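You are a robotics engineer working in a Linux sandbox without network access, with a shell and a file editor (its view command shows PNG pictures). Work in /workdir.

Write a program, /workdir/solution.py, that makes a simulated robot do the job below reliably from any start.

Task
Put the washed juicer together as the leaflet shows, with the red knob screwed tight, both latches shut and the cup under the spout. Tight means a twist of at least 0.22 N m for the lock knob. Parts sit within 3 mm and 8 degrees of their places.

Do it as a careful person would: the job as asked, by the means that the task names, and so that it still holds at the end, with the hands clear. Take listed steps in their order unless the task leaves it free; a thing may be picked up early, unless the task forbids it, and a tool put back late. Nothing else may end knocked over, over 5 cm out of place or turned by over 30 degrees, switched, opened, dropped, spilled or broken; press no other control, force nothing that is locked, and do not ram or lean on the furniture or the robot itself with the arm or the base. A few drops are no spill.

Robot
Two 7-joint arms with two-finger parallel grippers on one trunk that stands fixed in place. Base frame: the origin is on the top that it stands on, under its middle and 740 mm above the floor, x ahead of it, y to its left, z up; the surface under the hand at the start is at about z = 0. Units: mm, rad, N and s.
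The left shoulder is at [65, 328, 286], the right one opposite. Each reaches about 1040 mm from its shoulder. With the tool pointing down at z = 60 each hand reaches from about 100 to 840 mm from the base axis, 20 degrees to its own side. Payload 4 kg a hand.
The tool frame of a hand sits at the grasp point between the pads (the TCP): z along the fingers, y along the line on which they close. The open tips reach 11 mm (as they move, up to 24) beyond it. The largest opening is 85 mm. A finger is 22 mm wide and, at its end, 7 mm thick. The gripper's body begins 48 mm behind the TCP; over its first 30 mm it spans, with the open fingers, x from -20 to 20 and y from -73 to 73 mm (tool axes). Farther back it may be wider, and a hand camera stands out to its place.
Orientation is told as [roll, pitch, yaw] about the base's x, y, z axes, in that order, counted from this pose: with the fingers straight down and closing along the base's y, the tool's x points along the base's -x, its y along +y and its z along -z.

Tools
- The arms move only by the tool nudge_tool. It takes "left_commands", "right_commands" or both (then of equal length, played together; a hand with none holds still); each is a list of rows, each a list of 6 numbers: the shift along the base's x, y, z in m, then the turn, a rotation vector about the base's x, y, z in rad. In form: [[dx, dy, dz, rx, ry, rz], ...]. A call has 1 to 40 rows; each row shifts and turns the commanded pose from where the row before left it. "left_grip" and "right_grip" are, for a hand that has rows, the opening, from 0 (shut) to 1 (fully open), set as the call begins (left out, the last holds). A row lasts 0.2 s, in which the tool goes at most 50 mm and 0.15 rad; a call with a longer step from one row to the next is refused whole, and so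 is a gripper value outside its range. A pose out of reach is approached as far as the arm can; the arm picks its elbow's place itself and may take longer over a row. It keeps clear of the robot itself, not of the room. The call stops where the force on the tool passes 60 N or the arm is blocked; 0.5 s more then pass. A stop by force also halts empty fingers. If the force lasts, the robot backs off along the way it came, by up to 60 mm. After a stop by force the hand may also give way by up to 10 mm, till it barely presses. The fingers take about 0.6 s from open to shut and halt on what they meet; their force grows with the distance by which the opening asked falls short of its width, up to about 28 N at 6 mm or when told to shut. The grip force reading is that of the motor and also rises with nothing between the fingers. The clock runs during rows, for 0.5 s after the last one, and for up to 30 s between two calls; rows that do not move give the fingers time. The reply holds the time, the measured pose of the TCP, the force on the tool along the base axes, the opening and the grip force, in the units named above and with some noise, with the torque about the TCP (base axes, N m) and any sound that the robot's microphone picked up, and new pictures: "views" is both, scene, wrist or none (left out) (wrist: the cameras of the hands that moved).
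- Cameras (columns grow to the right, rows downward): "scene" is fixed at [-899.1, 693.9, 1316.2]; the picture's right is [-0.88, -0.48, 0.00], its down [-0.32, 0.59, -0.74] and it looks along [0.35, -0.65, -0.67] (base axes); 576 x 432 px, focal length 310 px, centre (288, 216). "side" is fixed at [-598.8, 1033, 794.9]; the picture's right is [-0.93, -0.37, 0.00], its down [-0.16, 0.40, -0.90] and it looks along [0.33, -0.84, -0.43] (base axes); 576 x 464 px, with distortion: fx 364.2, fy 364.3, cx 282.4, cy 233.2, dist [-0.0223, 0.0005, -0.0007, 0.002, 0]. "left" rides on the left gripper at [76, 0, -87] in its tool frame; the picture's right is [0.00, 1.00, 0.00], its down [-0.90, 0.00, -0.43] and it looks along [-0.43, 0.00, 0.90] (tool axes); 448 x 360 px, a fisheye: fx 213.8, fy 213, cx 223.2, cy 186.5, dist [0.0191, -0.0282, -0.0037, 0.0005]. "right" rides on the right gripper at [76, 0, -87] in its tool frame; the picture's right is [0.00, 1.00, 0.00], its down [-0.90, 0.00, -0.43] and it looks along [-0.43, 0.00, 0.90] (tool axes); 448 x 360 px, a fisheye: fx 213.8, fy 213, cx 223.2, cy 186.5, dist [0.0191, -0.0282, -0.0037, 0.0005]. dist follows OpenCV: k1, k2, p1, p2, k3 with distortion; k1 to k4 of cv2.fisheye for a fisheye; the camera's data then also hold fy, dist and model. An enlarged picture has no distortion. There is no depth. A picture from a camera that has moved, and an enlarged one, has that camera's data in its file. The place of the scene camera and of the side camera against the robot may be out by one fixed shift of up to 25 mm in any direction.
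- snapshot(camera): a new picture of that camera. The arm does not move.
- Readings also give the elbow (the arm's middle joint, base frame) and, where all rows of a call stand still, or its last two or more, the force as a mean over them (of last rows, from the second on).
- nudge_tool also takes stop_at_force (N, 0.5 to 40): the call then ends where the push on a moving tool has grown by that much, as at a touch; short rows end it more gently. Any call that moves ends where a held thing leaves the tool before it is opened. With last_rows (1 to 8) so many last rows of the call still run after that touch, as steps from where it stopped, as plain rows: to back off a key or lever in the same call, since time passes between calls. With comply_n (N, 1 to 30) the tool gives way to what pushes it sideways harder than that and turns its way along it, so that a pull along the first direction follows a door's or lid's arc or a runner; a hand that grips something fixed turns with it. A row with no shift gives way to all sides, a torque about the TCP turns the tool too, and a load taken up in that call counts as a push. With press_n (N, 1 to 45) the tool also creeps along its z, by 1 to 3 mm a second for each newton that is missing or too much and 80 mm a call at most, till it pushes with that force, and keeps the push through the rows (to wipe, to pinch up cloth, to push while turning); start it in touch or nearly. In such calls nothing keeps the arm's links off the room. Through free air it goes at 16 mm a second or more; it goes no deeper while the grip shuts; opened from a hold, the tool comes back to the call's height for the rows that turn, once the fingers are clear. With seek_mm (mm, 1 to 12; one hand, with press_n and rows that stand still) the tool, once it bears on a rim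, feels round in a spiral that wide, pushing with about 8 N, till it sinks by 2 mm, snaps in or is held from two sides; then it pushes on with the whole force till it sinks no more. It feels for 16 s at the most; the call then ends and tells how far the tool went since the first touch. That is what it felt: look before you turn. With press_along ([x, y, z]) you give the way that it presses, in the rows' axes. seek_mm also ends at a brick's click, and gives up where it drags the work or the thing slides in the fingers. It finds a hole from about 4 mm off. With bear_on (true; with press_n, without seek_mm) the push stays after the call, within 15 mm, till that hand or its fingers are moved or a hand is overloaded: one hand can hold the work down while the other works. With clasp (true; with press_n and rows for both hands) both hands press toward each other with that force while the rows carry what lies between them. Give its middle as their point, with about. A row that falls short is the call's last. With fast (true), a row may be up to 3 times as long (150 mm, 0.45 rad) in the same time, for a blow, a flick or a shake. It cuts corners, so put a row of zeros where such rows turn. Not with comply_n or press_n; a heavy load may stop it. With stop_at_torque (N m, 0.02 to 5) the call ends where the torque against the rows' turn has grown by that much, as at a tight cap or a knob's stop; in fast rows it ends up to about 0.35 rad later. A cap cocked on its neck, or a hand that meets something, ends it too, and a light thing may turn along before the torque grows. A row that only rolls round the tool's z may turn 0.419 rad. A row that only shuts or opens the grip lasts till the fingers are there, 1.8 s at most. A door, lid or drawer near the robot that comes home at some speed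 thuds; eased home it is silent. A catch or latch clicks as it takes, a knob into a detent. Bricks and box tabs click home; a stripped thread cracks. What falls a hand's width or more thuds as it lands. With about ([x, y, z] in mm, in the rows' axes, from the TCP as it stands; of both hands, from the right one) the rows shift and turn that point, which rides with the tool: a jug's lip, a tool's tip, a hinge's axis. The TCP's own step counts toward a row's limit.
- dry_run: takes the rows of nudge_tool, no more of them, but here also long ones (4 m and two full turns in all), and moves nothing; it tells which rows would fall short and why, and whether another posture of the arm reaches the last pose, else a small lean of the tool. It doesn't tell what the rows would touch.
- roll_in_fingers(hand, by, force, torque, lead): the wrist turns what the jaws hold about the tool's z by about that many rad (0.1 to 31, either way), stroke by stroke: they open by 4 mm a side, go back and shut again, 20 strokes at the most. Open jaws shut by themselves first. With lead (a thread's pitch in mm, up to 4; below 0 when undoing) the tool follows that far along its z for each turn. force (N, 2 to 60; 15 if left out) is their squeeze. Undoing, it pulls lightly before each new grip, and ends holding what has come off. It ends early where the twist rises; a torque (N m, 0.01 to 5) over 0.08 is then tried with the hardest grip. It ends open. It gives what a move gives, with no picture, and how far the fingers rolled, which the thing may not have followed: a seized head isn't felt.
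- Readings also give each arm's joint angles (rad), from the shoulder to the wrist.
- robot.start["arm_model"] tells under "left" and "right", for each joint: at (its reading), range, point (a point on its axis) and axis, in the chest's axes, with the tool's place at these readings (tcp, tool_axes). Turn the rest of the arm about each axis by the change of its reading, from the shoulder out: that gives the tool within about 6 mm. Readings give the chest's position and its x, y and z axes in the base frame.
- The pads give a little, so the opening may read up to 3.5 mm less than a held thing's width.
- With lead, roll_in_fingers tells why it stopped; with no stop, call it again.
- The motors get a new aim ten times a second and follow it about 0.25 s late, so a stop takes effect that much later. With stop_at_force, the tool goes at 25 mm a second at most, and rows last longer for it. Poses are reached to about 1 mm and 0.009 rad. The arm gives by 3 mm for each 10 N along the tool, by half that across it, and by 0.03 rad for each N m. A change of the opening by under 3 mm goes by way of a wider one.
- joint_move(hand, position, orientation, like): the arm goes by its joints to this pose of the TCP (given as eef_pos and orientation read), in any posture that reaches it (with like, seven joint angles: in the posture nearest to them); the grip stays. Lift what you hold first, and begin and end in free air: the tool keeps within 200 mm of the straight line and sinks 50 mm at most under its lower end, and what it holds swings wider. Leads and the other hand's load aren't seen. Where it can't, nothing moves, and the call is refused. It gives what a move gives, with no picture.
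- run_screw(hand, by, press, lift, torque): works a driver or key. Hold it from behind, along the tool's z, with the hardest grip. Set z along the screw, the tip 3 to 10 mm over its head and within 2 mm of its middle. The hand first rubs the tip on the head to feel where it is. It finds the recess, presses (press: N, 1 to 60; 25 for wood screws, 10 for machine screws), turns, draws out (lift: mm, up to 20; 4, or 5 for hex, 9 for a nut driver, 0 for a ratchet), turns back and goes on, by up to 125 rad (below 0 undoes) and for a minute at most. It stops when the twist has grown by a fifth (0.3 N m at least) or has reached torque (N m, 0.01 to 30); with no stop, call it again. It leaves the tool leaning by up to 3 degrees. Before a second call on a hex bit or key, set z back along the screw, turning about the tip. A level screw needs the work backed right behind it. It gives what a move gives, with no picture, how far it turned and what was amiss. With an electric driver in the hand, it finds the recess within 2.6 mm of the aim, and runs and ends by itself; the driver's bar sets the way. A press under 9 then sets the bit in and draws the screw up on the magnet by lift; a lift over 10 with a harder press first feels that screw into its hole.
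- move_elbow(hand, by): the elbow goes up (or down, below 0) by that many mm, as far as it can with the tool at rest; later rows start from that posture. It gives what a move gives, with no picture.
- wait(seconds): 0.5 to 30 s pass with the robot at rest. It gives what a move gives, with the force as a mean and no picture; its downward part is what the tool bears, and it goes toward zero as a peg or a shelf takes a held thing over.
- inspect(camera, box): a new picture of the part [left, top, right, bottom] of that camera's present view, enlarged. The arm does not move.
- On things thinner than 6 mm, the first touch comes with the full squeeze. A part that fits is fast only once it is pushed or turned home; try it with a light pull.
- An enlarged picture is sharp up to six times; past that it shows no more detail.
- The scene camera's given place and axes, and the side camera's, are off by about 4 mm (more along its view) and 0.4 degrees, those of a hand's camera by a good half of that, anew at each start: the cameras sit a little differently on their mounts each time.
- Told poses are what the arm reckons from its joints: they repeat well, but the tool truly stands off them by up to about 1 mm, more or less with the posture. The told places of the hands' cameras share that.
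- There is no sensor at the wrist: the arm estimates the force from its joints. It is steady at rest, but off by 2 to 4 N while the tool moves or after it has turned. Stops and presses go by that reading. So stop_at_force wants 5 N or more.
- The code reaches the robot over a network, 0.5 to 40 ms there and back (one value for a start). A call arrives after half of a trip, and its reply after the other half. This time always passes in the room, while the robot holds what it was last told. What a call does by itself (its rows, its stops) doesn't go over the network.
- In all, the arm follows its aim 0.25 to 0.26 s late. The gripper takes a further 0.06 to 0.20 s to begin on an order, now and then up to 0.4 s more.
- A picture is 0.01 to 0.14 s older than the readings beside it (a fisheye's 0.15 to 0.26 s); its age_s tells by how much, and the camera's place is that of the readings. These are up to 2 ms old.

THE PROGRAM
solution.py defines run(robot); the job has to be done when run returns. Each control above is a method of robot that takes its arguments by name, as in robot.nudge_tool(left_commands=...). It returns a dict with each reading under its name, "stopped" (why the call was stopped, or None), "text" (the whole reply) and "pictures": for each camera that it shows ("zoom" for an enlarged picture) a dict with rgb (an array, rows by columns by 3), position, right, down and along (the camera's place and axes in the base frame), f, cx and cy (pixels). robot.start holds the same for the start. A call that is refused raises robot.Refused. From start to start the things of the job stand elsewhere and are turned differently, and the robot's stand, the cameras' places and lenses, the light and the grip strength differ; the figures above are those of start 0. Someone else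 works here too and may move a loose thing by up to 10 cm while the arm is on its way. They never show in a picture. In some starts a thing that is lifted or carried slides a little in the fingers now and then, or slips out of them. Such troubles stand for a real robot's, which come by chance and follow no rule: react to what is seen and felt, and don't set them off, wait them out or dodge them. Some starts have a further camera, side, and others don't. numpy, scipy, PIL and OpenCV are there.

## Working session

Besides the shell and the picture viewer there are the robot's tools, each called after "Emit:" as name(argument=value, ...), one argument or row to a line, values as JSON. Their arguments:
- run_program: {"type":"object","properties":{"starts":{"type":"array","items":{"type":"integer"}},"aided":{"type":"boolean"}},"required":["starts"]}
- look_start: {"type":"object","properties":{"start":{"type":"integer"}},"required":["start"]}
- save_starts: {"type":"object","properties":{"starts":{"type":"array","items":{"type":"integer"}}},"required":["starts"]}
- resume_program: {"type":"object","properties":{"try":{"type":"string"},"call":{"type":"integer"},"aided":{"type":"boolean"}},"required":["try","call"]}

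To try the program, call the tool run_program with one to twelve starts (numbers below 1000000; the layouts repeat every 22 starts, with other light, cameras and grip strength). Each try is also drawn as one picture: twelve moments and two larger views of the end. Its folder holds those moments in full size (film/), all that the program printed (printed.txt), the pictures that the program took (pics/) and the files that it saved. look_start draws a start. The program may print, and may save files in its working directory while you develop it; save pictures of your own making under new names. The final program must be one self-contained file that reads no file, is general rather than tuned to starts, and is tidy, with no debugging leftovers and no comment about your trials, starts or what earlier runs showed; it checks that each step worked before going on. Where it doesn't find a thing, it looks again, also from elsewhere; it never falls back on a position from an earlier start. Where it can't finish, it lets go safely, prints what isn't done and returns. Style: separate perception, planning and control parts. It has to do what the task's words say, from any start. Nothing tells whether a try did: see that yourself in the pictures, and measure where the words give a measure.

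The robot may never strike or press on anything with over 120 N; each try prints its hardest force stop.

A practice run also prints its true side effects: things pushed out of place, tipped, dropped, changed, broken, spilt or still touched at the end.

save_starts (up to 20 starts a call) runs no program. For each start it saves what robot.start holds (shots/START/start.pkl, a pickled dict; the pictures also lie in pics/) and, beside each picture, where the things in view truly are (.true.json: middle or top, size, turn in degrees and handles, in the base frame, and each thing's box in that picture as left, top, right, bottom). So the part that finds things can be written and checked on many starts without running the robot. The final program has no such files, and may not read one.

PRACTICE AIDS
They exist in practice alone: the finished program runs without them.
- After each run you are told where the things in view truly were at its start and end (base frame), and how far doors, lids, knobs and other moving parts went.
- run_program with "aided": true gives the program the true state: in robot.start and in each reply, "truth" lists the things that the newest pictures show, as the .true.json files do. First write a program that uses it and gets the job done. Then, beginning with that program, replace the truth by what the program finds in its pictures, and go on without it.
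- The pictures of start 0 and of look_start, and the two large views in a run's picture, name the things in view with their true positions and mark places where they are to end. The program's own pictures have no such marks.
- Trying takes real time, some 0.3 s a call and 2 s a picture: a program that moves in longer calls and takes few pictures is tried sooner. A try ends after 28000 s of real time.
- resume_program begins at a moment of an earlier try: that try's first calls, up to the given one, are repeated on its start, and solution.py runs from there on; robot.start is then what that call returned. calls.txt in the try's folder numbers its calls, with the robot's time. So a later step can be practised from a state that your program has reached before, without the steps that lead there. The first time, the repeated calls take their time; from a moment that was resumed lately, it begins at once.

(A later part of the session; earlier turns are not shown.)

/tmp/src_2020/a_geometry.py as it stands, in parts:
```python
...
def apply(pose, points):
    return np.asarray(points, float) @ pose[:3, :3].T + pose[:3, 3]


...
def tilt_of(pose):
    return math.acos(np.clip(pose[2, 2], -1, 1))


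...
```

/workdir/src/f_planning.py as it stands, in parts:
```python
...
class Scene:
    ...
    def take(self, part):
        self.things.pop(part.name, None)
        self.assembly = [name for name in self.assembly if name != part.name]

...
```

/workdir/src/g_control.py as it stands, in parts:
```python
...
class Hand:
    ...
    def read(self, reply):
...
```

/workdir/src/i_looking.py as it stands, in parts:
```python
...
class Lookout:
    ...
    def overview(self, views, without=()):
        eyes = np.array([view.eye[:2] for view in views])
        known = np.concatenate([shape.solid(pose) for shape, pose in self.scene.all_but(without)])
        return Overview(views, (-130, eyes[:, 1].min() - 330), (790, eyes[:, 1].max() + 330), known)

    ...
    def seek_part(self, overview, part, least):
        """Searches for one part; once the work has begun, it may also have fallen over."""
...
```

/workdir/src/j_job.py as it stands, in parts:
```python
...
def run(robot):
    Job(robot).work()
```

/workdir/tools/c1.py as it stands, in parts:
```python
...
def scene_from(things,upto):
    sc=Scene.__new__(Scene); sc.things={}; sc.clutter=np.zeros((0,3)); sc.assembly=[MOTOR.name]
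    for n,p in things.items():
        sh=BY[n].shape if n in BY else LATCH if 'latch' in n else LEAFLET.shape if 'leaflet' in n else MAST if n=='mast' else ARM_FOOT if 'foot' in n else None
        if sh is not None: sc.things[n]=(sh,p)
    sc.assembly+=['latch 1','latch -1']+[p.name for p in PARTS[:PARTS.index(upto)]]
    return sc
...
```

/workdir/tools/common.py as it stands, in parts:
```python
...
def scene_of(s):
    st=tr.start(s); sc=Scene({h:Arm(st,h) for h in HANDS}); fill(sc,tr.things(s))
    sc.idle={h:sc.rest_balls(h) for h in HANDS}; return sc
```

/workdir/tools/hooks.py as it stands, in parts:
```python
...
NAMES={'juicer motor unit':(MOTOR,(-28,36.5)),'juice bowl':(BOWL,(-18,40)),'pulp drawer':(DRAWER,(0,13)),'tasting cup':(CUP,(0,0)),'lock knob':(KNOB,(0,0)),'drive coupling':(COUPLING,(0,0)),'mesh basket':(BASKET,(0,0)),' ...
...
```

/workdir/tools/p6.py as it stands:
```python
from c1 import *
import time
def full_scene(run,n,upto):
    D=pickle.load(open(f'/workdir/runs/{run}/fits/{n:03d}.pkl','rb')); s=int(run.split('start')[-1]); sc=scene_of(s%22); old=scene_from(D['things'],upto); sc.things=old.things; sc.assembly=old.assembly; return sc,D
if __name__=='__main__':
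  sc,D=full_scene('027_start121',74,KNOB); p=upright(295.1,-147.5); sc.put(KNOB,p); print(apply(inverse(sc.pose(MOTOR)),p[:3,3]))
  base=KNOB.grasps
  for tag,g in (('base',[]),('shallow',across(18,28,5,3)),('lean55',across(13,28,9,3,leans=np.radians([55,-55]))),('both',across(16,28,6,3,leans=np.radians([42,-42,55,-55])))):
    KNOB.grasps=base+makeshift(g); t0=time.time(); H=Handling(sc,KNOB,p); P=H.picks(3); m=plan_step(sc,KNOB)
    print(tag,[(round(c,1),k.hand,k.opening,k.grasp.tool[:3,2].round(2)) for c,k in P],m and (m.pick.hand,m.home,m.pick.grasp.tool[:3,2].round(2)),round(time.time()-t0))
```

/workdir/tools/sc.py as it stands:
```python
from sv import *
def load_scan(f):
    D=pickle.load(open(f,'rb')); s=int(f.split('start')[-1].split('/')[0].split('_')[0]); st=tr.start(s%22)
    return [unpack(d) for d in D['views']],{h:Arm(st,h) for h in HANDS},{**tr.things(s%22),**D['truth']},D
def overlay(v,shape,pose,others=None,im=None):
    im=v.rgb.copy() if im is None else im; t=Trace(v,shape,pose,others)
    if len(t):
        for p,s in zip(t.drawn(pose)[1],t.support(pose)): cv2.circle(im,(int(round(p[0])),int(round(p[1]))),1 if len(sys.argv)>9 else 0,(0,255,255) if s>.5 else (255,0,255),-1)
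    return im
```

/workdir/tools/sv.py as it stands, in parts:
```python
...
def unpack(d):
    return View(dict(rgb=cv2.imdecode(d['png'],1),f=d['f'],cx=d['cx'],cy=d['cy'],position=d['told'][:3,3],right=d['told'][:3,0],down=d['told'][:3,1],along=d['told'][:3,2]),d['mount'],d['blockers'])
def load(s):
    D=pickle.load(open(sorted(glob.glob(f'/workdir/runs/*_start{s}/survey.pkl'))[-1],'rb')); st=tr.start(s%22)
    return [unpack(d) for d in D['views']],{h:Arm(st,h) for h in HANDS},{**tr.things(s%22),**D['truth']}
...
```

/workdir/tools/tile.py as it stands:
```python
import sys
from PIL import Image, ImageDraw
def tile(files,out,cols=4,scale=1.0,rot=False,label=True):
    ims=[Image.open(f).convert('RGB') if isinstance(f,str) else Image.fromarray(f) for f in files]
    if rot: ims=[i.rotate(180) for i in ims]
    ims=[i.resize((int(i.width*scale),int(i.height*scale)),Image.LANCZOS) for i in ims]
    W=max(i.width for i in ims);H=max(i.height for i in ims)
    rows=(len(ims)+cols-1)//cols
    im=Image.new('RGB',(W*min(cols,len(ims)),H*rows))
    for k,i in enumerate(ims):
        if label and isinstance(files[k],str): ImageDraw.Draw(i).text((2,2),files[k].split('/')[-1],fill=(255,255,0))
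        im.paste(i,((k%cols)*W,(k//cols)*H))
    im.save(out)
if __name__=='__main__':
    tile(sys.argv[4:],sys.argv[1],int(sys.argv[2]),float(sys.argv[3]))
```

```bash
cd /workdir; for r in 026_start112 025_start103 027_start129; do echo == $r; grep -v "^      \." runs/$r/log.txt | grep -v "^TRUTH" | awk '/slipped|DROP/{f=1} f' | grep -v "revisit\|leaflet" | cut -c1-200 | head -48; done
```

```text
== 026_start112
[59 t121 c60] MISHAP the pulp drawer slipped out of the fingers
[71 t135 c67] found pulp drawer - 0.000
[71 t135 c71] found pulp drawer - 1.571
[71 t135 c82] found pulp drawer - 3.142
[71 t135 c90] found pulp drawer - 1.571
[71 t135 c96] found pulp drawer - 1.571
[71 t135 c103] found pulp drawer - 1.012
[71 t135 c109] found pulp drawer - 2.409
[106 t205 c122] found pulp drawer - 0.000
[106 t205 c131] found pulp drawer - 1.571
[106 t205 c143] found pulp drawer - 3.142
[106 t205 c159] found pulp drawer - 1.571
[106 t205 c168] found pulp drawer - 1.571
[106 t205 c174] found pulp drawer - 1.012
[106 t205 c181] found pulp drawer - 2.409
[142 t315 c195] found pulp drawer - 0.000
[142 t315 c205] found pulp drawer - 1.571
[142 t315 c219] found pulp drawer - 3.142
[142 t315 c238] found pulp drawer - 1.571
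[142 t315 c246] found pulp drawer - 1.571
[142 t315 c253] found pulp drawer - 1.012
[142 t315 c261] found pulp drawer - 2.409
[168 t384 c281] found pulp drawer - 0.000
[168 t384 c293] found pulp drawer - 1.571
[168 t384 c308] found pulp drawer - 3.142
[168 t384 c331] found pulp drawer - 1.571
[168 t384 c343] found pulp drawer - 1.571
[168 t384 c352] found pulp drawer - 1.012
[168 t384 c366] found pulp drawer - 2.409
[168 t384 c366] GIVING UP not found: pulp drawer
== 025_start103
[58 t113 c36] MISHAP the pulp drawer slipped out of the fingers
[70 t128 c39] found pulp drawer #3 at[ 146.17 -757.96    0.  ] s0.62 n490 err[-1.05 -2.37  0.  ] yaw0.4 tilt0.0/0 age0 0.000
[70 t128 c42] found pulp drawer #3 at[ 294.15 -963.95   39.8 ] s0.66 n271 err[ 163.48 -182.06    0.8 ] yaw-104.5 tilt90.0/0 age0 1.571
[70 t128 c44] found pulp drawer #3 at[ 145.03 -758.44   78.  ] s0.54 n476 err[-2.53 -2.94  0.  ] yaw166.0 tilt180.0/0 age0 3.142
[70 t128 c47] found pulp drawer - 1.571
[70 t128 c50] found pulp drawer #3 at[ 109.02 -768.37   39.8 ] s0.56 n393 err[-0.76 -2.59  0.8 ] yaw1.2 tilt90.0/0 age0 1.571
[70 t128 c54] found pulp drawer - 1.012
[70 t128 c57] found pulp drawer - 2.409
[70 t128 c57] plan pulp drawer right 26.500 [ 0.  0. 95.] [ -2.38 -30.7   84.12] [ 0.5   0.   -0.87] 2.500 [[-44.66   5.49 100.  ]  [-44.66   5.49   2.5 ]] 18.500 True
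[73 t157 c58] sight pulp drawer #4 at[ 145.95 -755.97   -0.93] s0.79 n572 err[-1.22 -0.29 -0.95] yaw0.3 tilt0.1/0 age0
[75 t159 c58] sight pulp drawer #5 at[ 146.69 -755.92   -0.84] s0.70 n651 err[-0.44 -0.21 -0.87] yaw0.3 tilt0.2/0 age0
[77 t162 c58] shut 2.800 2.500 30.600
[79 t164 c59] load pulp drawer #6 at[ 147.52 -754.61   94.15] s0.82 n446 err[ 0.35  0.31 -0.72] yaw1.1 tilt1.5/0 age0 slid [ 1.69 -0.11  0.37] [-0.28 -1.43 -1.02] 2.800
[84 t182 c60] load pulp drawer #7 at[ 204.56 -292.16  106.24] s0.68 n464 err[-1.23  1.08 -0.76] yaw0.8 tilt0.9/3 age0 slid [-0.78  0.61  2.87] [-0.4  -0.63 -1.03] 2.800
[86 t182 c61] assembly motor unit #8 at[ 362.37 -311.14   -0.56] s0.76 n1187 err[-0.35 -0.23 -0.52] yaw-0.1 tilt0.2/0 age0
[86 t182 c61] mate motor unit #8 at[ 362.53 -311.31   -0.73] s0.76 n1075 err[-0.24 -0.32 -0.69] yaw-0.1 tilt0.2/0 age0
[86 t182 c61] aim 3.098 0.016
[88 t185 c61] MISHAP the right hand was stopped: stopped in row 7 (right hand): the force on the tool changed by as much as was asked; the commanded pose now lies on the row's line, as far along as th
[91 t199 c63] MISHAP the pulp drawer slipped out of the fingers
[103 t214 c68] found pulp drawer - 0.000
[103 t214 c71] found pulp drawer - 1.571
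[103 t214 c75] found pulp drawer - 3.142
[103 t214 c78] found pulp drawer - 1.571
[103 t214 c81] found pulp drawer - 1.571
[103 t214 c86] found pulp drawer - 1.012
[103 t214 c90] found pulp drawer - 2.409
[138 t281 c99] found pulp drawer - 0.000
[138 t281 c107] found pulp drawer - 1.571
[138 t281 c112] found pulp drawer - 3.142
[138 t281 c118] found pulp drawer - 1.571
[138 t281 c127] found pulp drawer - 1.571
[138 t281 c134] found pulp drawer - 1.012
[138 t281 c141] found pulp drawer - 2.409
[174 t391 c154] found pulp drawer - 0.000
[174 t391 c166] found pulp drawer - 1.571
[174 t391 c175] found pulp drawer - 3.142
[174 t391 c185] found pulp drawer - 1.571
[174 t391 c197] found pulp drawer - 1.571
[174 t391 c206] found pulp drawer - 1.012
[174 t391 c216] found pulp drawer - 2.409
[200 t460 c239] found pulp drawer - 0.000
[200 t460 c257] found pulp drawer - 1.571
[200 t460 c271] found pulp drawer - 3.142
[200 t460 c286] found pulp drawer - 1.571
[200 t460 c305] found pulp drawer - 1.571
[200 t460 c323] found pulp drawer - 1.012
[200 t460 c336] found pulp drawer - 2.409
[200 t460 c336] GIVING UP not found: pulp drawer
== 027_start129
[95 t173 c61] DROP cup from [ 128.27 -451.53   54.92] to [127.0, -451.0, 40.0] tilt 0 age 0
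[95 t173 c61] MISHAP the cup was dropped
[106 t187 c64] found cup #10 at[ 127.23 -452.9     0.  ] s0.83 n319 err[ 0.23 -1.9   0.  ] yaw0.0 tilt0.0/0 age0 0.000
[106 t187 c72] found cup - 1.484
[106 t187 c77] found cup - 3.142
[106 t187 c78] plan cup right 79.400 [-12.29 -45.88  82.27] [-1.04 -3.89 78.98] [ 0.13  0.48 -0.87] 55.400 [[ -0.01   0.6  110.  ]] 71.400 True
[109 t208 c78] sight cup #11 at[ 126.97 -450.62    0.15] s0.86 n489 err[-0.14  0.4   0.15] yaw0.0 tilt0.2/0 age0
[111 t209 c78] sight cup #12 at[ 127.27 -450.04    0.18] s0.82 n559 err[0.2  1.01 0.18] yaw0.0 tilt0.1/0 age0
[115 t214 c78] shut 54.800 55.400 7.100
[117 t216 c79] load cup #13 at[ 113.79 -496.14   82.24] s0.67 n523 err[0.34 2.04 0.24] yaw0.0 tilt0.8/1 age0 slid [-0.06  0.41  0.1 ] [-1.37  0.47 -0.98] 54.800
[121 t223 c81] load cup #14 at[ 369.15 -411.01  118.03] s0.63 n516 err[-1.66  2.6  -0.97] yaw0.0 tilt0.6/1 age0 slid [-0.59  0.65  0.96] [-1.25 -0.03 -1.12] 54.800
[123 t223 c82] assembly motor unit #15 at[ 377.9  -305.61    0.03] s0.69 n991 err[-1.12  0.02  0.03] yaw0.6 tilt0.1/0 age0
[123 t223 c82] mate motor unit #15 at[ 377.98 -305.65    0.1 ] s0.67 n1148 err[-1.12  0.02  0.07] yaw0.5 tilt0.1/0 age0
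[123 t223 c82] aim 1.773 0.011
[126 t233 c82] in cup #15 at[ 367.82 -412.42    7.27] s0.00 n0 err[-2.02  2.7  -0.73] yaw0.0 tilt0.3/0 age0 [ 0.33 -0.02 -0.92] [ 0.8 -0.5  0.1]  
[131 t237 c84] assembly motor unit #16 at[ 377.92 -305.37   -0.14] s0.67 n1061 err[-1.16  0.21 -0.19] yaw0.5 tilt0.1/0 age0
[131 t237 c84] check cup #17 at[ 369.35 -415.13   10.51] s0.53 n780 err[-0.96  0.58  2.5 ] yaw0.0 tilt1.1/0 age0 [-0.78 -3.59  2.73] 3.977 0.019
[134 t243 c85] shut 54.800 55.400 5.300
[136 t247 c86] load cup #18 at[ 366.66 -410.7   114.21] s0.58 n505 err[-1.65  1.89 -1.79] yaw0.0 tilt1.0/0 age0 slid [0.31 0.18 4.9 ] [-0.04 -0.34 -0.16] 54.800
[138 t247 c86] assembly motor unit #19 at[ 377.91 -305.72   -0.  ] s0.69 n969 err[-1.09 -0.1  -0.  ] yaw0.6 tilt0.0/0 age0
[138 t247 c87] mate motor unit #19 at[ 377.94 -305.73    0.09] s0.67 n1138 err[-1.1  -0.13  0.07] yaw0.6 tilt0.1/0 age0
[138 t247 c87] aim 4.748 0.017
[140 t249 c88] load cup #20 at[ 367.39 -411.06  118.89] s0.59 n530 err[-1.24  2.23 -1.12] yaw0.0 tilt1.1/1 age0 slid [0.63 0.47 3.58] [-0.08 -1.52 -0.42] 54.800
[142 t249 c89] assembly motor unit #21 at[ 377.91 -305.65    0.08] s0.68 n980 err[-1.11 -0.02  0.08] yaw0.5 tilt0.0/0 age0
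[142 t249 c89] mate motor unit #21 at[ 377.95 -305.67    0.14] s0.66 n1145 err[-1.12 -0.04  0.11] yaw0.5 tilt0.1/0 age0
[142 t249 c89] aim 1.188 0.020
[146 t260 c89] in cup #21 at[ 367.   -411.35    7.2 ] s0.00 n0 err[-1.92  2.43 -0.8 ] yaw0.0 tilt0.3/0 age0 [-0.59  0.37 -0.99] [0.2 0.3 2.9]  
[151 t264 c91] assembly motor unit #22 at[ 377.7  -305.59   -0.26] s0.67 n1099 err[-1.35 -0.04 -0.31] yaw0.5 tilt0.1/0 age0
[151 t264 c92] check cup #23 at[ 368.06 -413.41    7.57] s0.75 n774 err[-1.04  0.52 -0.43] yaw0.0 tilt0.2/0 age0 [-0.41 -1.37 -0.07] 1.460 0.003
[151 t264 c92] plan bowl right 27 [ 0.  0. 95.] [  0.   -57.3   29.41] [ 0.  0. -1.] 3 [[-0.04 -0.06 65.  ]] 19 True
[156 t271 c93] sight bowl #24 at[ 412.58 -576.52   -0.21] s0.80 n707 err[ 0.07  0.38 -0.66] yaw0.6 tilt0.1/0 age0
[158 t273 c93] sight bowl #25 at[ 413.14 -576.6     0.21] s0.88 n663 err[ 0.6   0.29 -0.31] yaw0.6 tilt0.1/0 age0
[161 t277 c93] shut 3.500 3 37.000
[163 t279 c94] load bowl #26 at[ 411.79 -575.67   94.86] s0.82 n726 err[-0.3   0.63 -0.2 ] yaw-0.4 tilt0.7/1 age0 slid [0.13 0.92 0.67] [-0.13  0.57 -1.02] 3.500
[166 t286 c96] load bowl #27 at[ 377.43 -304.95  157.72] s0.84 n675 err[-0.49  1.02  0.05] yaw0.1 tilt0.3/1 age0 slid [2.37 0.72 2.56] [-0.31  0.35 -3.63] 3.200
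[168 t286 c98] assembly motor unit #28 at[ 374.62 -305.7    -0.01] s0.66 n356 err[-3.42 -1.68 -0.05] yaw2.8 tilt0.1/0 age0
[168 t286 c98] mate motor unit #28 at[ 374.5  -305.53   -0.02] s0.74 n309 err[-3.52 -1.63 -0.1 ] yaw2.8 tilt0.1/0 age0
[168 t286 c98] aim 3.787 0.006
[172 t295 c98] in bowl #28 at[ 377.   -304.95  105.7 ] s0.00 n0 err[-0.36  0.53 -0.43] yaw0.5 tilt0.9/2 age0 [2.08 1.13 9.83] [ 5.1 -1.3  0.5] stopped in row 12 (right hand): the force on the tool cha
[173 t296 c98] pressed bowl #28 at[ 377.58 -304.85   99.2 ] s0.00 n0 err[-0.61  0.63 -0.59] yaw0.6 tilt0.5/0 age0 [2.88 1.23 3.73] [5.9 3.5 4.9]  
[174 t298 c98] pressed bowl #28 at[ 377.47 -304.62   97.5 ] s0.00 n0 err[-0.71  0.91 -0.25] yaw0.6 tilt0.6/1 age0 [2.78 1.53 2.03] [ 4.5  3.2 10.3]  
[175 t299 c98] pressed bowl #28 at[ 377.47 -304.61   97.4 ] s0.00 n0 err[-0.73  0.91 -0.39] yaw0.5 tilt0.5/1 age0 [2.78 1.53 1.93] [ 4.5  3.1 10.6]  
[180 t304 c99] assembly motor unit #29 at[ 378.03 -306.05    0.03] s0.69 n541 err[-1.   -0.39  0.03] yaw0.5 tilt0.0/0 age0
[180 t304 c101] check bowl #30 at[ 377.65 -305.49   94.87] s0.80 n1555 err[-0.89  0.47 -0.61] yaw0.6 tilt0.2/0 age0 [-0.52 -0.43 -0.16] 0.696 0.004
[180 t304 c101] plan spout tip right 49 [ 0.  0. 95.] [ 0.18  0.   28.66] [ 0.17  0.   -0.98] 25 [[ -2.99 -30.85  60.  ]  [ -2.99 -30.86   0.  ]] 41 True
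[185 t318 c102] twins [295, 180]
[185 t318 c102] sight spout tip #32 at[ 66.35 115.33   0.62] s0.99 n259 err[-0.65  0.34  0.12] yaw0.5 tilt0.0/0 age0
[187 t320 c102] twins [339, 171]
```

```bash
cd /workdir; for r in 026_start112 025_start103; do python3 - $r <<'E'
import sys,json
L=[l for l in open(f'/workdir/runs/{sys.argv[1]}/log.txt') if l.startswith('TRUTH')]
T=json.loads(L[-1][6:]); print(sys.argv[1],{k:T['pulp drawer'][k] for k in ('centre','yaw','tilt','size')},T['juicer motor unit']['centre'])
E
ls runs/$r/*.pkl; done; cat tools/scanv.py
```

```text
026_start112 {'centre': [168.0, -529.0, 45.0], 'yaw': -10.0, 'tilt': 90, 'size': [80.0, 90.0, 78.0]} [366.0, -289.0, 72.0]
runs/026_start112/scan0037.pkl
runs/026_start112/scan0071.pkl
runs/026_start112/scan0106.pkl
runs/026_start112/scan0142.pkl
runs/026_start112/scan0168.pkl
025_start103 {'centre': [210.0, -411.0, 45.0], 'yaw': -176.0, 'tilt': 90, 'size': [80.0, 90.0, 78.0]} [366.0, -278.0, 72.0]
runs/025_start103/scan0037.pkl
runs/025_start103/scan0070.pkl
runs/025_start103/scan0103.pkl
runs/025_start103/scan0138.pkl
runs/025_start103/scan0174.pkl
runs/025_start103/scan0200.pkl
"""scanv.py cols scale run:scan:idx,idx ... -> view/a.png"""
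from sc import *
from tile import tile
F=[]
for a in sys.argv[3:]:
    r,n,ix=a.split(':'); D=pickle.load(open(f'/workdir/runs/{r}/scan{int(n):04d}.pkl','rb'))
    for i in (range(len(D['views'])) if not ix else map(int,ix.split(','))):
        f=f'/tmp/{r}_{n}_{i}.png'; cv2.imwrite(f,unpack(D['views'][i]).rgb[...,::-1]); F.append(f)
tile(F,'/workdir/view/a.png',int(sys.argv[1]),float(sys.argv[2]))
```

```bash
cd /workdir/tools; ls; sed -n 1,30p c1.py; cat sv.py | head -30; grep -l seek_part *.py
```

```text
__pycache__
b1.py
b2.py
b3.py
build.py
c1.py
c2.py
c3.py
common.py
ctx.sh
cup.py
d1.py
d10.py
d11.py
d2.py
d3.py
d4.py
d5.py
d6.py
d7.py
d8.py
d9.py
dev.py
dims.py
ed.py
endst.py
explore2.py
fits.py
fl.py
hooks.py
j1.py
j2.py
layouts.py
mosaic.py
p1.py
p2.py
p3.py
p4.py
p5.py
p6.py
protos.py
q.py
r1.py
r2.py
r3.py
rect.py
s1.py
s2.py
s3.py
s4.py
s5.py
s6.py
sc.py
scanv.py
show.py
sv.py
t1.py
t10.py
t11.py
t12.py
t2.py
t3.py
t4.py
t5.py
t6.py
t7.py
t8.py
t9.py
tile.py
top.py
truth.py
tt.py
x1.py
x2.py
x3.py
x4.py
x5.py
x6.py
x7.py
x8.py
"""re-run seat checks offline: c1.py 'run glob' part names"""
from sc import *
import re
BY={p.name:p for p in PARTS+(MOTOR,)}
def scene_from(things,upto):
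    sc=Scene.__new__(Scene); sc.things={}; sc.clutter=np.zeros((0,3)); sc.assembly=[MOTOR.name]
    for n,p in things.items():
        sh=BY[n].shape if n in BY else LATCH if 'latch' in n else LEAFLET.shape if 'leaflet' in n else MAST if n=='mast' else ARM_FOOT if 'foot' in n else None
        if sh is not None: sc.things[n]=(sh,p)
    sc.assembly+=['latch 1','latch -1']+[p.name for p in PARTS[:PARTS.index(upto)]]
    return sc
def checks(pattern,names):
    for d in sorted(glob.glob('/workdir/runs/'+pattern)):
        for m in re.finditer(r'\] check (.*?) #(\d+)',open(d+'/log.txt').read()):
            if m[1] in names:
                try: yield d.split('/')[-1],int(m[2]),BY[m[1]],pickle.load(open(f'{d}/fits/{int(m[2]):03d}.pkl','rb'))
                except FileNotFoundError: pass
if __name__=='__main__':
  for run,n,part,D in checks(sys.argv[1],sys.argv[2].split(',')):
    V=[unpack(v) for v in D['views']]; out=[]
    for mode in ('old','nocup'):
        sc=scene_from(D['things'],part); motor=sc.pose(MOTOR); motor=upright(*motor[:2,3],0,yaw_of(motor))
        if mode=='nocup' and CUP.name in sc.assembly: sc.things[CUP.name]=(CUP.shape.plain(),sc.pose(CUP))
        f=locate(V,sc.assembly_shape(),motor,8,.04,(4,4,.35,.002,.002,.03),sc.solids(motor[:3,3],sc.assembly))
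        sc.move(MOTOR,f.pose); seat=sc.nearest_seat(part,sc.pose(part))
        r=locate_seated(V,part,seat,sc.solids(seat[:3,3],[part.name]))
        d,a=gap(seat@shift(*part.middle),r.pose@shift(*part.middle))
        out.append(f"a{f.score:.2f} s{r.score:.2f} {(inverse(seat)@r.pose@shift(*part.middle))[:3,3]-part.middle} d{d:.1f} a{a:.3f}")
    print(run,n,part.name[:6],' | '.join(out),flush=True)
from common import *
import pickle,time,glob,sys
from tile import tile
cv2.setNumThreads(1); np.set_printoptions(precision=2,suppress=True,linewidth=200)
def unpack(d):
    return View(dict(rgb=cv2.imdecode(d['png'],1),f=d['f'],cx=d['cx'],cy=d['cy'],position=d['told'][:3,3],right=d['told'][:3,0],down=d['told'][:3,1],along=d['told'][:3,2]),d['mount'],d['blockers'])
def load(s):
    D=pickle.load(open(sorted(glob.glob(f'/workdir/runs/*_start{s}/survey.pkl'))[-1],'rb')); st=tr.start(s%22)
    return [unpack(d) for d in D['views']],{h:Arm(st,h) for h in HANDS},{**tr.things(s%22),**D['truth']}
if __name__=='__main__':
    V,_,T=load(int(sys.argv[1])); print([round(v.f) for v in V])
    tile([(v.rgb*(1-0.4*v.covered(v.blockers)[...,None])).astype(np.uint8) for v in V[0::2]+V[1::2]],'/workdir/view/a.png',7,0.62)
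s5.py
s6.py
```

```bash
cd /workdir/tools; cat > rs.py <<'E'
"""re-run the search offline: rs.py run scan,scan part"""
from p6 import *
import i_looking as IL
from i_looking import *
def note(*w):
    print('  ',*[x.name if isinstance(x,Part) else ('-' if x.pose is None else f'at{apply(x.pose,PART.middle)} tilt{math.degrees(tilt_of(x.pose)):.0f} s{x.score:.2f} n{x.points}') if isinstance(x,Finding) else x for x in w],flush=True)
IL.note=note
def setup(run,scans,part):
    global PART; PART=part
    s=int(run.split('start')[-1]); V=[]
    for n in scans:
        D=pickle.load(open(f'/workdir/runs/{run}/scan{n:04d}.pkl','rb')); V+=[unpack(d) for d in D['views']]
    sc=scene_of(s%22); old=scene_from(D['things'],part); sc.things=old.things; sc.assembly=D['assembly']; sc.take(part)
    L=Lookout(type('A',(),dict(scene=sc))()); T=D['truth'][[k for k,v in NAMES.items() if v[0] is part][0]]
    return L,V,T,D
if __name__=='__main__':
    part=eval(sys.argv[3]); L,V,T,D=setup(sys.argv[1],eval(sys.argv[2]+','),part); print(T['centre'],T['tilt'],T['yaw'],len(V))
    t0=time.time(); L.seek_part(L.overview(V),part,0.49); print(time.time()-t0)
E
export OMP_NUM_THREADS=1 OPENBLAS_NUM_THREADS=1; (timeout 200 python3 rs.py 026_start112 71 DRAWER > /tmp/a.txt 2>&1 &  timeout 200 python3 rs.py 025_start103 103 DRAWER > /tmp/b.txt 2>&1; wait); cat /tmp/a.txt /tmp/b.txt
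```

```text
[168.0, -529.0, 45.0] 90 -10.0 4
   found pulp drawer - 0.0
   found pulp drawer - 1.5707963267948963
   found pulp drawer at[ 322.85 -834.18   39.15] tilt180 s0.64 n288 3.141592653589793
   found pulp drawer at[ 168.69 -529.61   44.55] tilt90 s0.75 n402 1.5707963267948963
   found pulp drawer - 1.5707963267948963
   found pulp drawer - 0.9948376736367677
   found pulp drawer - 2.4085543677521746
39.02191662788391
[210.0, -411.0, 45.0] 90 -176.0 4
   found pulp drawer - 0.0
   found pulp drawer - 1.5707963267948963
   found pulp drawer - 3.141592653589793
   found pulp drawer at[ 208.72 -411.53   44.55] tilt90 s0.61 n198 1.5707963267948963
   found pulp drawer - 1.5707963267948963
   found pulp drawer - 0.9948376736367677
   found pulp drawer - 2.4085543677521746
46.826839208602905
```

```bash
cd /workdir; for r in 027_start129 027_start125; do echo == $r; grep -v "^      \." runs/$r/log.txt | grep -v "^TRUTH" | grep -E "MISHAP|DROP|plan |GIVING|found .* at" | tail -n 32 | cut -c1-180; done; grep TRUTH runs/027_start129/log.txt | python3 -c "
import sys,json
T=json.loads(sys.stdin.read()[6:])
for k,t in T.items(): print(k,t['centre'],t.get('tilt'),t.get('yaw'))" | head -20
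```

```text
== 027_start129
[352 t651 c544] found spout tip #57 at[214.28  17.91  16.5 ] s0.53 n52 err[-167.94  426.53  -97.5 ] yaw-97.1 tilt90.0/5 age0 1.571
[352 t651 c558] found spout tip #57 at[392.71 298.65  25.21] s0.59 n79 err[  22.71  704.65 -101.29] yaw95.0 tilt180.0/5 age0 3.142
[352 t651 c574] found spout tip #57 at[283.61 266.12  12.5 ] s0.66 n135 err[ -73.9   671.81 -101.5 ] yaw3.6 tilt90.0/5 age0 1.571
[352 t651 c587] found spout tip #57 at[285.05 304.53  16.51] s0.70 n106 err[-72.45 710.48 -97.49] yaw-85.2 tilt90.0/5 age0 1.571
[352 t651 c590] found spout tip #57 at[405.16 296.46  12.5 ] s0.73 n77 err[  22.67  702.12 -101.5 ] yaw6.6 tilt90.0/5 age0 1.571
[352 t651 c592] plan spout tip left 49.200 [ 0.  0. 95.] [ 0.   20.11 12.6 ] [-0. -1.  0.] 25.200 [array([ 0.,  0., 70.])] 49 False
[368 t714 c597] plan spout tip left 57 [ 0.  0. 95.] [  0.   -19.19  15.98] [-0.    0.98 -0.17] 33 [array([ 0.,  0., 70.])] 41 False
[372 t724 c599] MISHAP the spout tip is not where it was
[384 t741 c623] found spout tip #74 at[484.56 279.92  16.5 ] s0.53 n93 err[127.05 685.32 -97.5 ] yaw92.3 tilt90.0/5 age0 1.571
[384 t741 c639] found spout tip #74 at[496.79 396.34  25.21] s0.57 n62 err[ 126.79  802.34 -101.29] yaw95.0 tilt180.0/5 age0 3.142
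[384 t741 c655] found spout tip #74 at[509.17 396.83  12.5 ] s0.62 n66 err[ 126.67  802.38 -101.5 ] yaw-172.9 tilt90.0/5 age0 1.571
[384 t741 c669] found spout tip #74 at[481.67 287.91  16.51] s0.63 n66 err[124.17 693.86 -97.49] yaw-85.2 tilt90.0/5 age0 1.571
[384 t741 c684] found spout tip #74 at[381.62 392.72  12.5 ] s0.60 n105 err[  24.09  799.54 -101.5 ] yaw-171.2 tilt90.0/5 age0 1.571
[384 t741 c687] MISHAP there is no way to handle the spout tip
[395 t780 c721] found spout tip #74 at[301.83 314.23  25.21] s0.57 n57 err[ -68.17  720.23 -101.29] yaw95.0 tilt180.0/5 age0 3.142
[395 t780 c732] found spout tip #74 at[382.26 286.61  12.5 ] s0.63 n101 err[  24.76  692.66 -101.5 ] yaw5.2 tilt90.0/5 age0 1.571
[395 t780 c743] found spout tip #74 at[381.61 410.21  16.51] s0.60 n45 err[ 24.11 816.11 -97.49] yaw-85.5 tilt90.0/5 age0 1.571
[395 t780 c755] found spout tip #74 at[509.94 294.6   12.5 ] s0.62 n65 err[ 127.45  700.12 -101.5 ] yaw7.2 tilt90.0/5 age0 1.571
[395 t780 c757] plan spout tip left 49.200 [ 0.  0. 95.] [  0.   -20.11  12.6 ] [0. 1. 0.] 25.200 [array([ 0.,  0., 70.])] 49 False
[399 t820 c761] plan spout tip left 57 [ 0.  0. 95.] [ 0.   19.19 15.98] [-0.   -0.98 -0.17] 33 [array([ 0.,  0., 70.])] 41 False
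[403 t830 c762] MISHAP the spout tip is not where it was
[415 t846 c784] found spout tip #90 at[382.55 410.36  16.5 ] s0.57 n98 err[ 25.03 817.18 -97.5 ] yaw98.8 tilt90.0/5 age0 1.571
[415 t846 c799] found spout tip #90 at[527.85 296.73  25.21] s0.56 n84 err[ 157.85  702.73 -101.29] yaw95.0 tilt180.0/5 age0 3.142
[415 t846 c814] found spout tip #90 at[380.53 299.75  12.5 ] s0.65 n122 err[  22.99  704.77 -101.5 ] yaw0.5 tilt90.0/5 age0 1.571
[415 t846 c829] found spout tip #90 at[481.49 300.07  16.51] s0.64 n64 err[123.99 706.12 -97.49] yaw-84.8 tilt90.0/5 age0 1.571
[415 t846 c844] found spout tip #90 at[407.14 402.02  12.5 ] s0.63 n88 err[  24.66  807.24 -101.5 ] yaw8.6 tilt90.0/5 age0 1.571
[415 t846 c847] plan spout tip left 49.200 [ 0.  0. 95.] [  0.   -20.11  12.6 ] [0. 1. 0.] 25.200 [array([ 0.,  0., 70.])] 49 False
[419 t886 c850] plan spout tip left 49.200 [ 0.  0. 95.] [ 0.   20.11 12.6 ] [ 0. -1.  0.] 25.200 [array([ 0.,  0., 70.])] 49 False
[428 t900 c853] MISHAP the fingers missed the spout tip
[440 t920 c856] plan spout tip left 49.200 [ 0.  0. 95.] [ 0.   20.11 12.6 ] [ 0. -1.  0.] 25.200 [array([ 0.,  0., 70.])] 49 False
[444 t927 c860] plan spout tip left 49.200 [ 0.  0. 95.] [  0.   -20.11  12.6 ] [-0.  1.  0.] 25.200 [array([ 0.,  0., 70.])] 49 False
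[447 t940 c861] GIVING UP too many tries failed
== 027_start125
[307 t625 c324] plan spout tip left 57 [ 0.  0. 95.] [ 0.   -0.41 28.83] [ 0.   -0.34 -0.94] 33 [array([ 0.,  0., 70.])] 49 False
[330 t663 c327] plan spout tip right 49 [ 0.  0. 95.] [ 0.    0.   27.72] [ 0.  0. -1.] 25 [[ -4.06 -30.71  60.01]  [ -4.1  -30.73   0.01]] 41 True
[360 t713 c333] plan seal collar left 80 [14.29 -8.25 93.56] [ 0.04 -0.02 23.34] [-0.15  0.09 -0.98] 56 [[ 0.02  0.03 62.  ]] 72 True
[377 t741 c335] DROP seal collar from [  73.17 -107.78  124.12] to [75.0, -105.0, 8.0] tilt 0 age 0
[377 t741 c335] MISHAP the seal collar was dropped
[391 t762 c338] found seal collar #68 at[  74.42 -105.1     0.  ] s0.81 n238 err[-0.58 -0.1  -0.5 ] yaw0.0 tilt0.0/0 age0 0.000
[391 t762 c338] found seal collar #68 at[  74.42 -105.1     0.  ] s0.81 n238 err[-0.58 -0.1  -0.5 ] yaw0.0 tilt0.0/0 age0 3.142
[391 t762 c340] plan seal collar left 80 [ 0.  0. 95.] [ 0.03 -0.03 23.34] [-0.12  0.12 -0.98] 56 [[ 0.02  0.03 62.  ]] 72 True
[419 t816 c344] plan coupling left 48.200 [46.93  7.35 82.27] [ 4.96 -2.87 31.93] [-0.43  0.25 -0.87] 24.200 [[ 0.23 -0.09 45.  ]] 40.200 True
[447 t857 c351] plan basket left 41.700 [ 0.  0. 95.] [-0.63  0.36 29.2 ] [ 0.15 -0.09 -0.98] 36.200 [[ 0.05 -0.05 42.  ]] 41.700 True
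[470 t889 c357] plan lock knob right 52 [-12.29 -45.88  82.27] [-0.63 -2.35 29.21] [ 0.13  0.48 -0.87] 28 [array([ 0.,  0., 70.])] 44 False
[494 t934 c361] plan lock knob right 52 [ 0.  0. 95.] [ 0.    0.   27.91] [ 0.  0. -1.] 28 [[-0.01  0.01 42.  ]] 44 True
[526 t1166 c369] plan cover right 82.200 [ 0.  0. 95.] [ 0.    0.   64.45] [ 0.  0. -1.] 58.200 [[-0.01  0.03 42.  ]] 74.200 True
[543 t1192 c371] DROP cover from [ 360.22 -130.25  175.9 ] to [340.0, 51.0, 33.0] tilt 160 age 0
[543 t1192 c371] MISHAP the cover was dropped
[554 t1203 c382] found cover #111 at[698.68 -24.33  71.93] s0.54 n438 err[ 328.13 -115.4    13.22] yaw-43.9 tilt130.0/160 age0 2.269
[554 t1203 c384] found cover #111 at[356.99  32.6   84.24] s0.66 n517 err[ 0.3  -1.29 -0.03] yaw0.3 tilt160.0/160 age0 2.793
[554 t1203 c384] MISHAP there is no way to handle the cover
[565 t1226 c390] found feed dish #111 at[243.91 -78.79   0.  ] s0.68 n207 err[ 0.91 -0.79  0.  ] yaw0.0 tilt0.0/0 age0 0.000
[565 t1226 c401] found cover #111 at[699.08 -58.26  71.93] s0.55 n318 err[ 328.37 -149.21   13.22] yaw-44.1 tilt130.0/160 age0 2.269
[565 t1226 c403] found cover #111 at[356.63  31.6   84.24] s0.59 n338 err[-0.67 -2.91 -0.03] yaw2.4 tilt160.0/160 age0 2.793
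[601 t1286 c423] found cover #111 at[697.34 -32.93  71.93] s0.53 n745 err[ 326.28 -123.61   13.22] yaw-44.6 tilt130.0/160 age0 2.269
[601 t1286 c426] found cover #111 at[355.04  32.58  84.24] s0.59 n1342 err[-1.58 -1.23 -0.03] yaw0.0 tilt160.0/160 age0 2.793
[601 t1286 c426] MISHAP there is no way to handle the cover
[647 t1369 c448] found cover #111 at[ 689.82 -238.17   71.93] s0.54 n545 err[ 319.58 -248.87   13.22] yaw135.4 tilt130.0/160 age0 2.269
[647 t1369 c452] found cover #111 at[ 695.22 -150.75   71.93] s0.52 n564 err[ 324.33 -241.56   13.22] yaw-44.4 tilt130.0/160 age0 2.269
[647 t1369 c455] MISHAP there is no way to handle the cover
[693 t1452 c484] found cover #111 at[ 696.87 -166.46   71.93] s0.57 n522 err[ 325.89 -257.2    13.22] yaw-44.5 tilt130.0/160 age0 2.269
[693 t1452 c487] MISHAP there is no way to handle the cover
[739 t1534 c513] found cover #111 at[689.35  22.51  71.93] s0.52 n586 err[318.93 -68.66  13.22] yaw-43.7 tilt130.0/160 age0 2.269
[739 t1534 c516] MISHAP there is no way to handle the cover
[847 t1784 c622] GIVING UP not found: cover
juicer motor unit [340.0, -330.0, 72.0] 0 -96.0
pulp drawer [254.0, -296.0, 49.0] 0 -96.0
juice bowl [337.0, -320.0, 118.0] 0 -95.0
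seal collar [78.0, -111.0, 8.0] 0 128.0
drive coupling [123.0, -215.0, 8.0] 0 1.0
mesh basket [581.0, -138.0, 19.0] 0 164.0
juicer cover [449.0, 126.0, 40.0] 0 -83.0
feed dish [341.0, -106.0, 15.0] 0 -132.0
food pusher [164.0, 22.0, 43.0] 0 -66.0
spout tip [370.0, -406.0, 114.0] 5 -95.0
tasting cup [369.0, -414.0, 48.0] 0 36.0
lock knob [515.0, -421.0, 11.0] 0 -122.0
right lid latch [300.0, -415.0, 106.0] None None
juicer leaflet [647.0, -450.0, 133.0] 0 -90.0
left lid latch [322.0, -183.0, 106.0] None None
thumb nut [195.0, 553.0, 8.0] 0 -90.0
bridge bar [195.0, 765.0, 8.0] 0 0.0
gear guard [510.0, 835.0, 82.0] 0 -90.0
crank [250.0, 294.0, 13.0] 90 -90.0
cane trough [500.0, 350.0, 12.0] 0 -90.0
```

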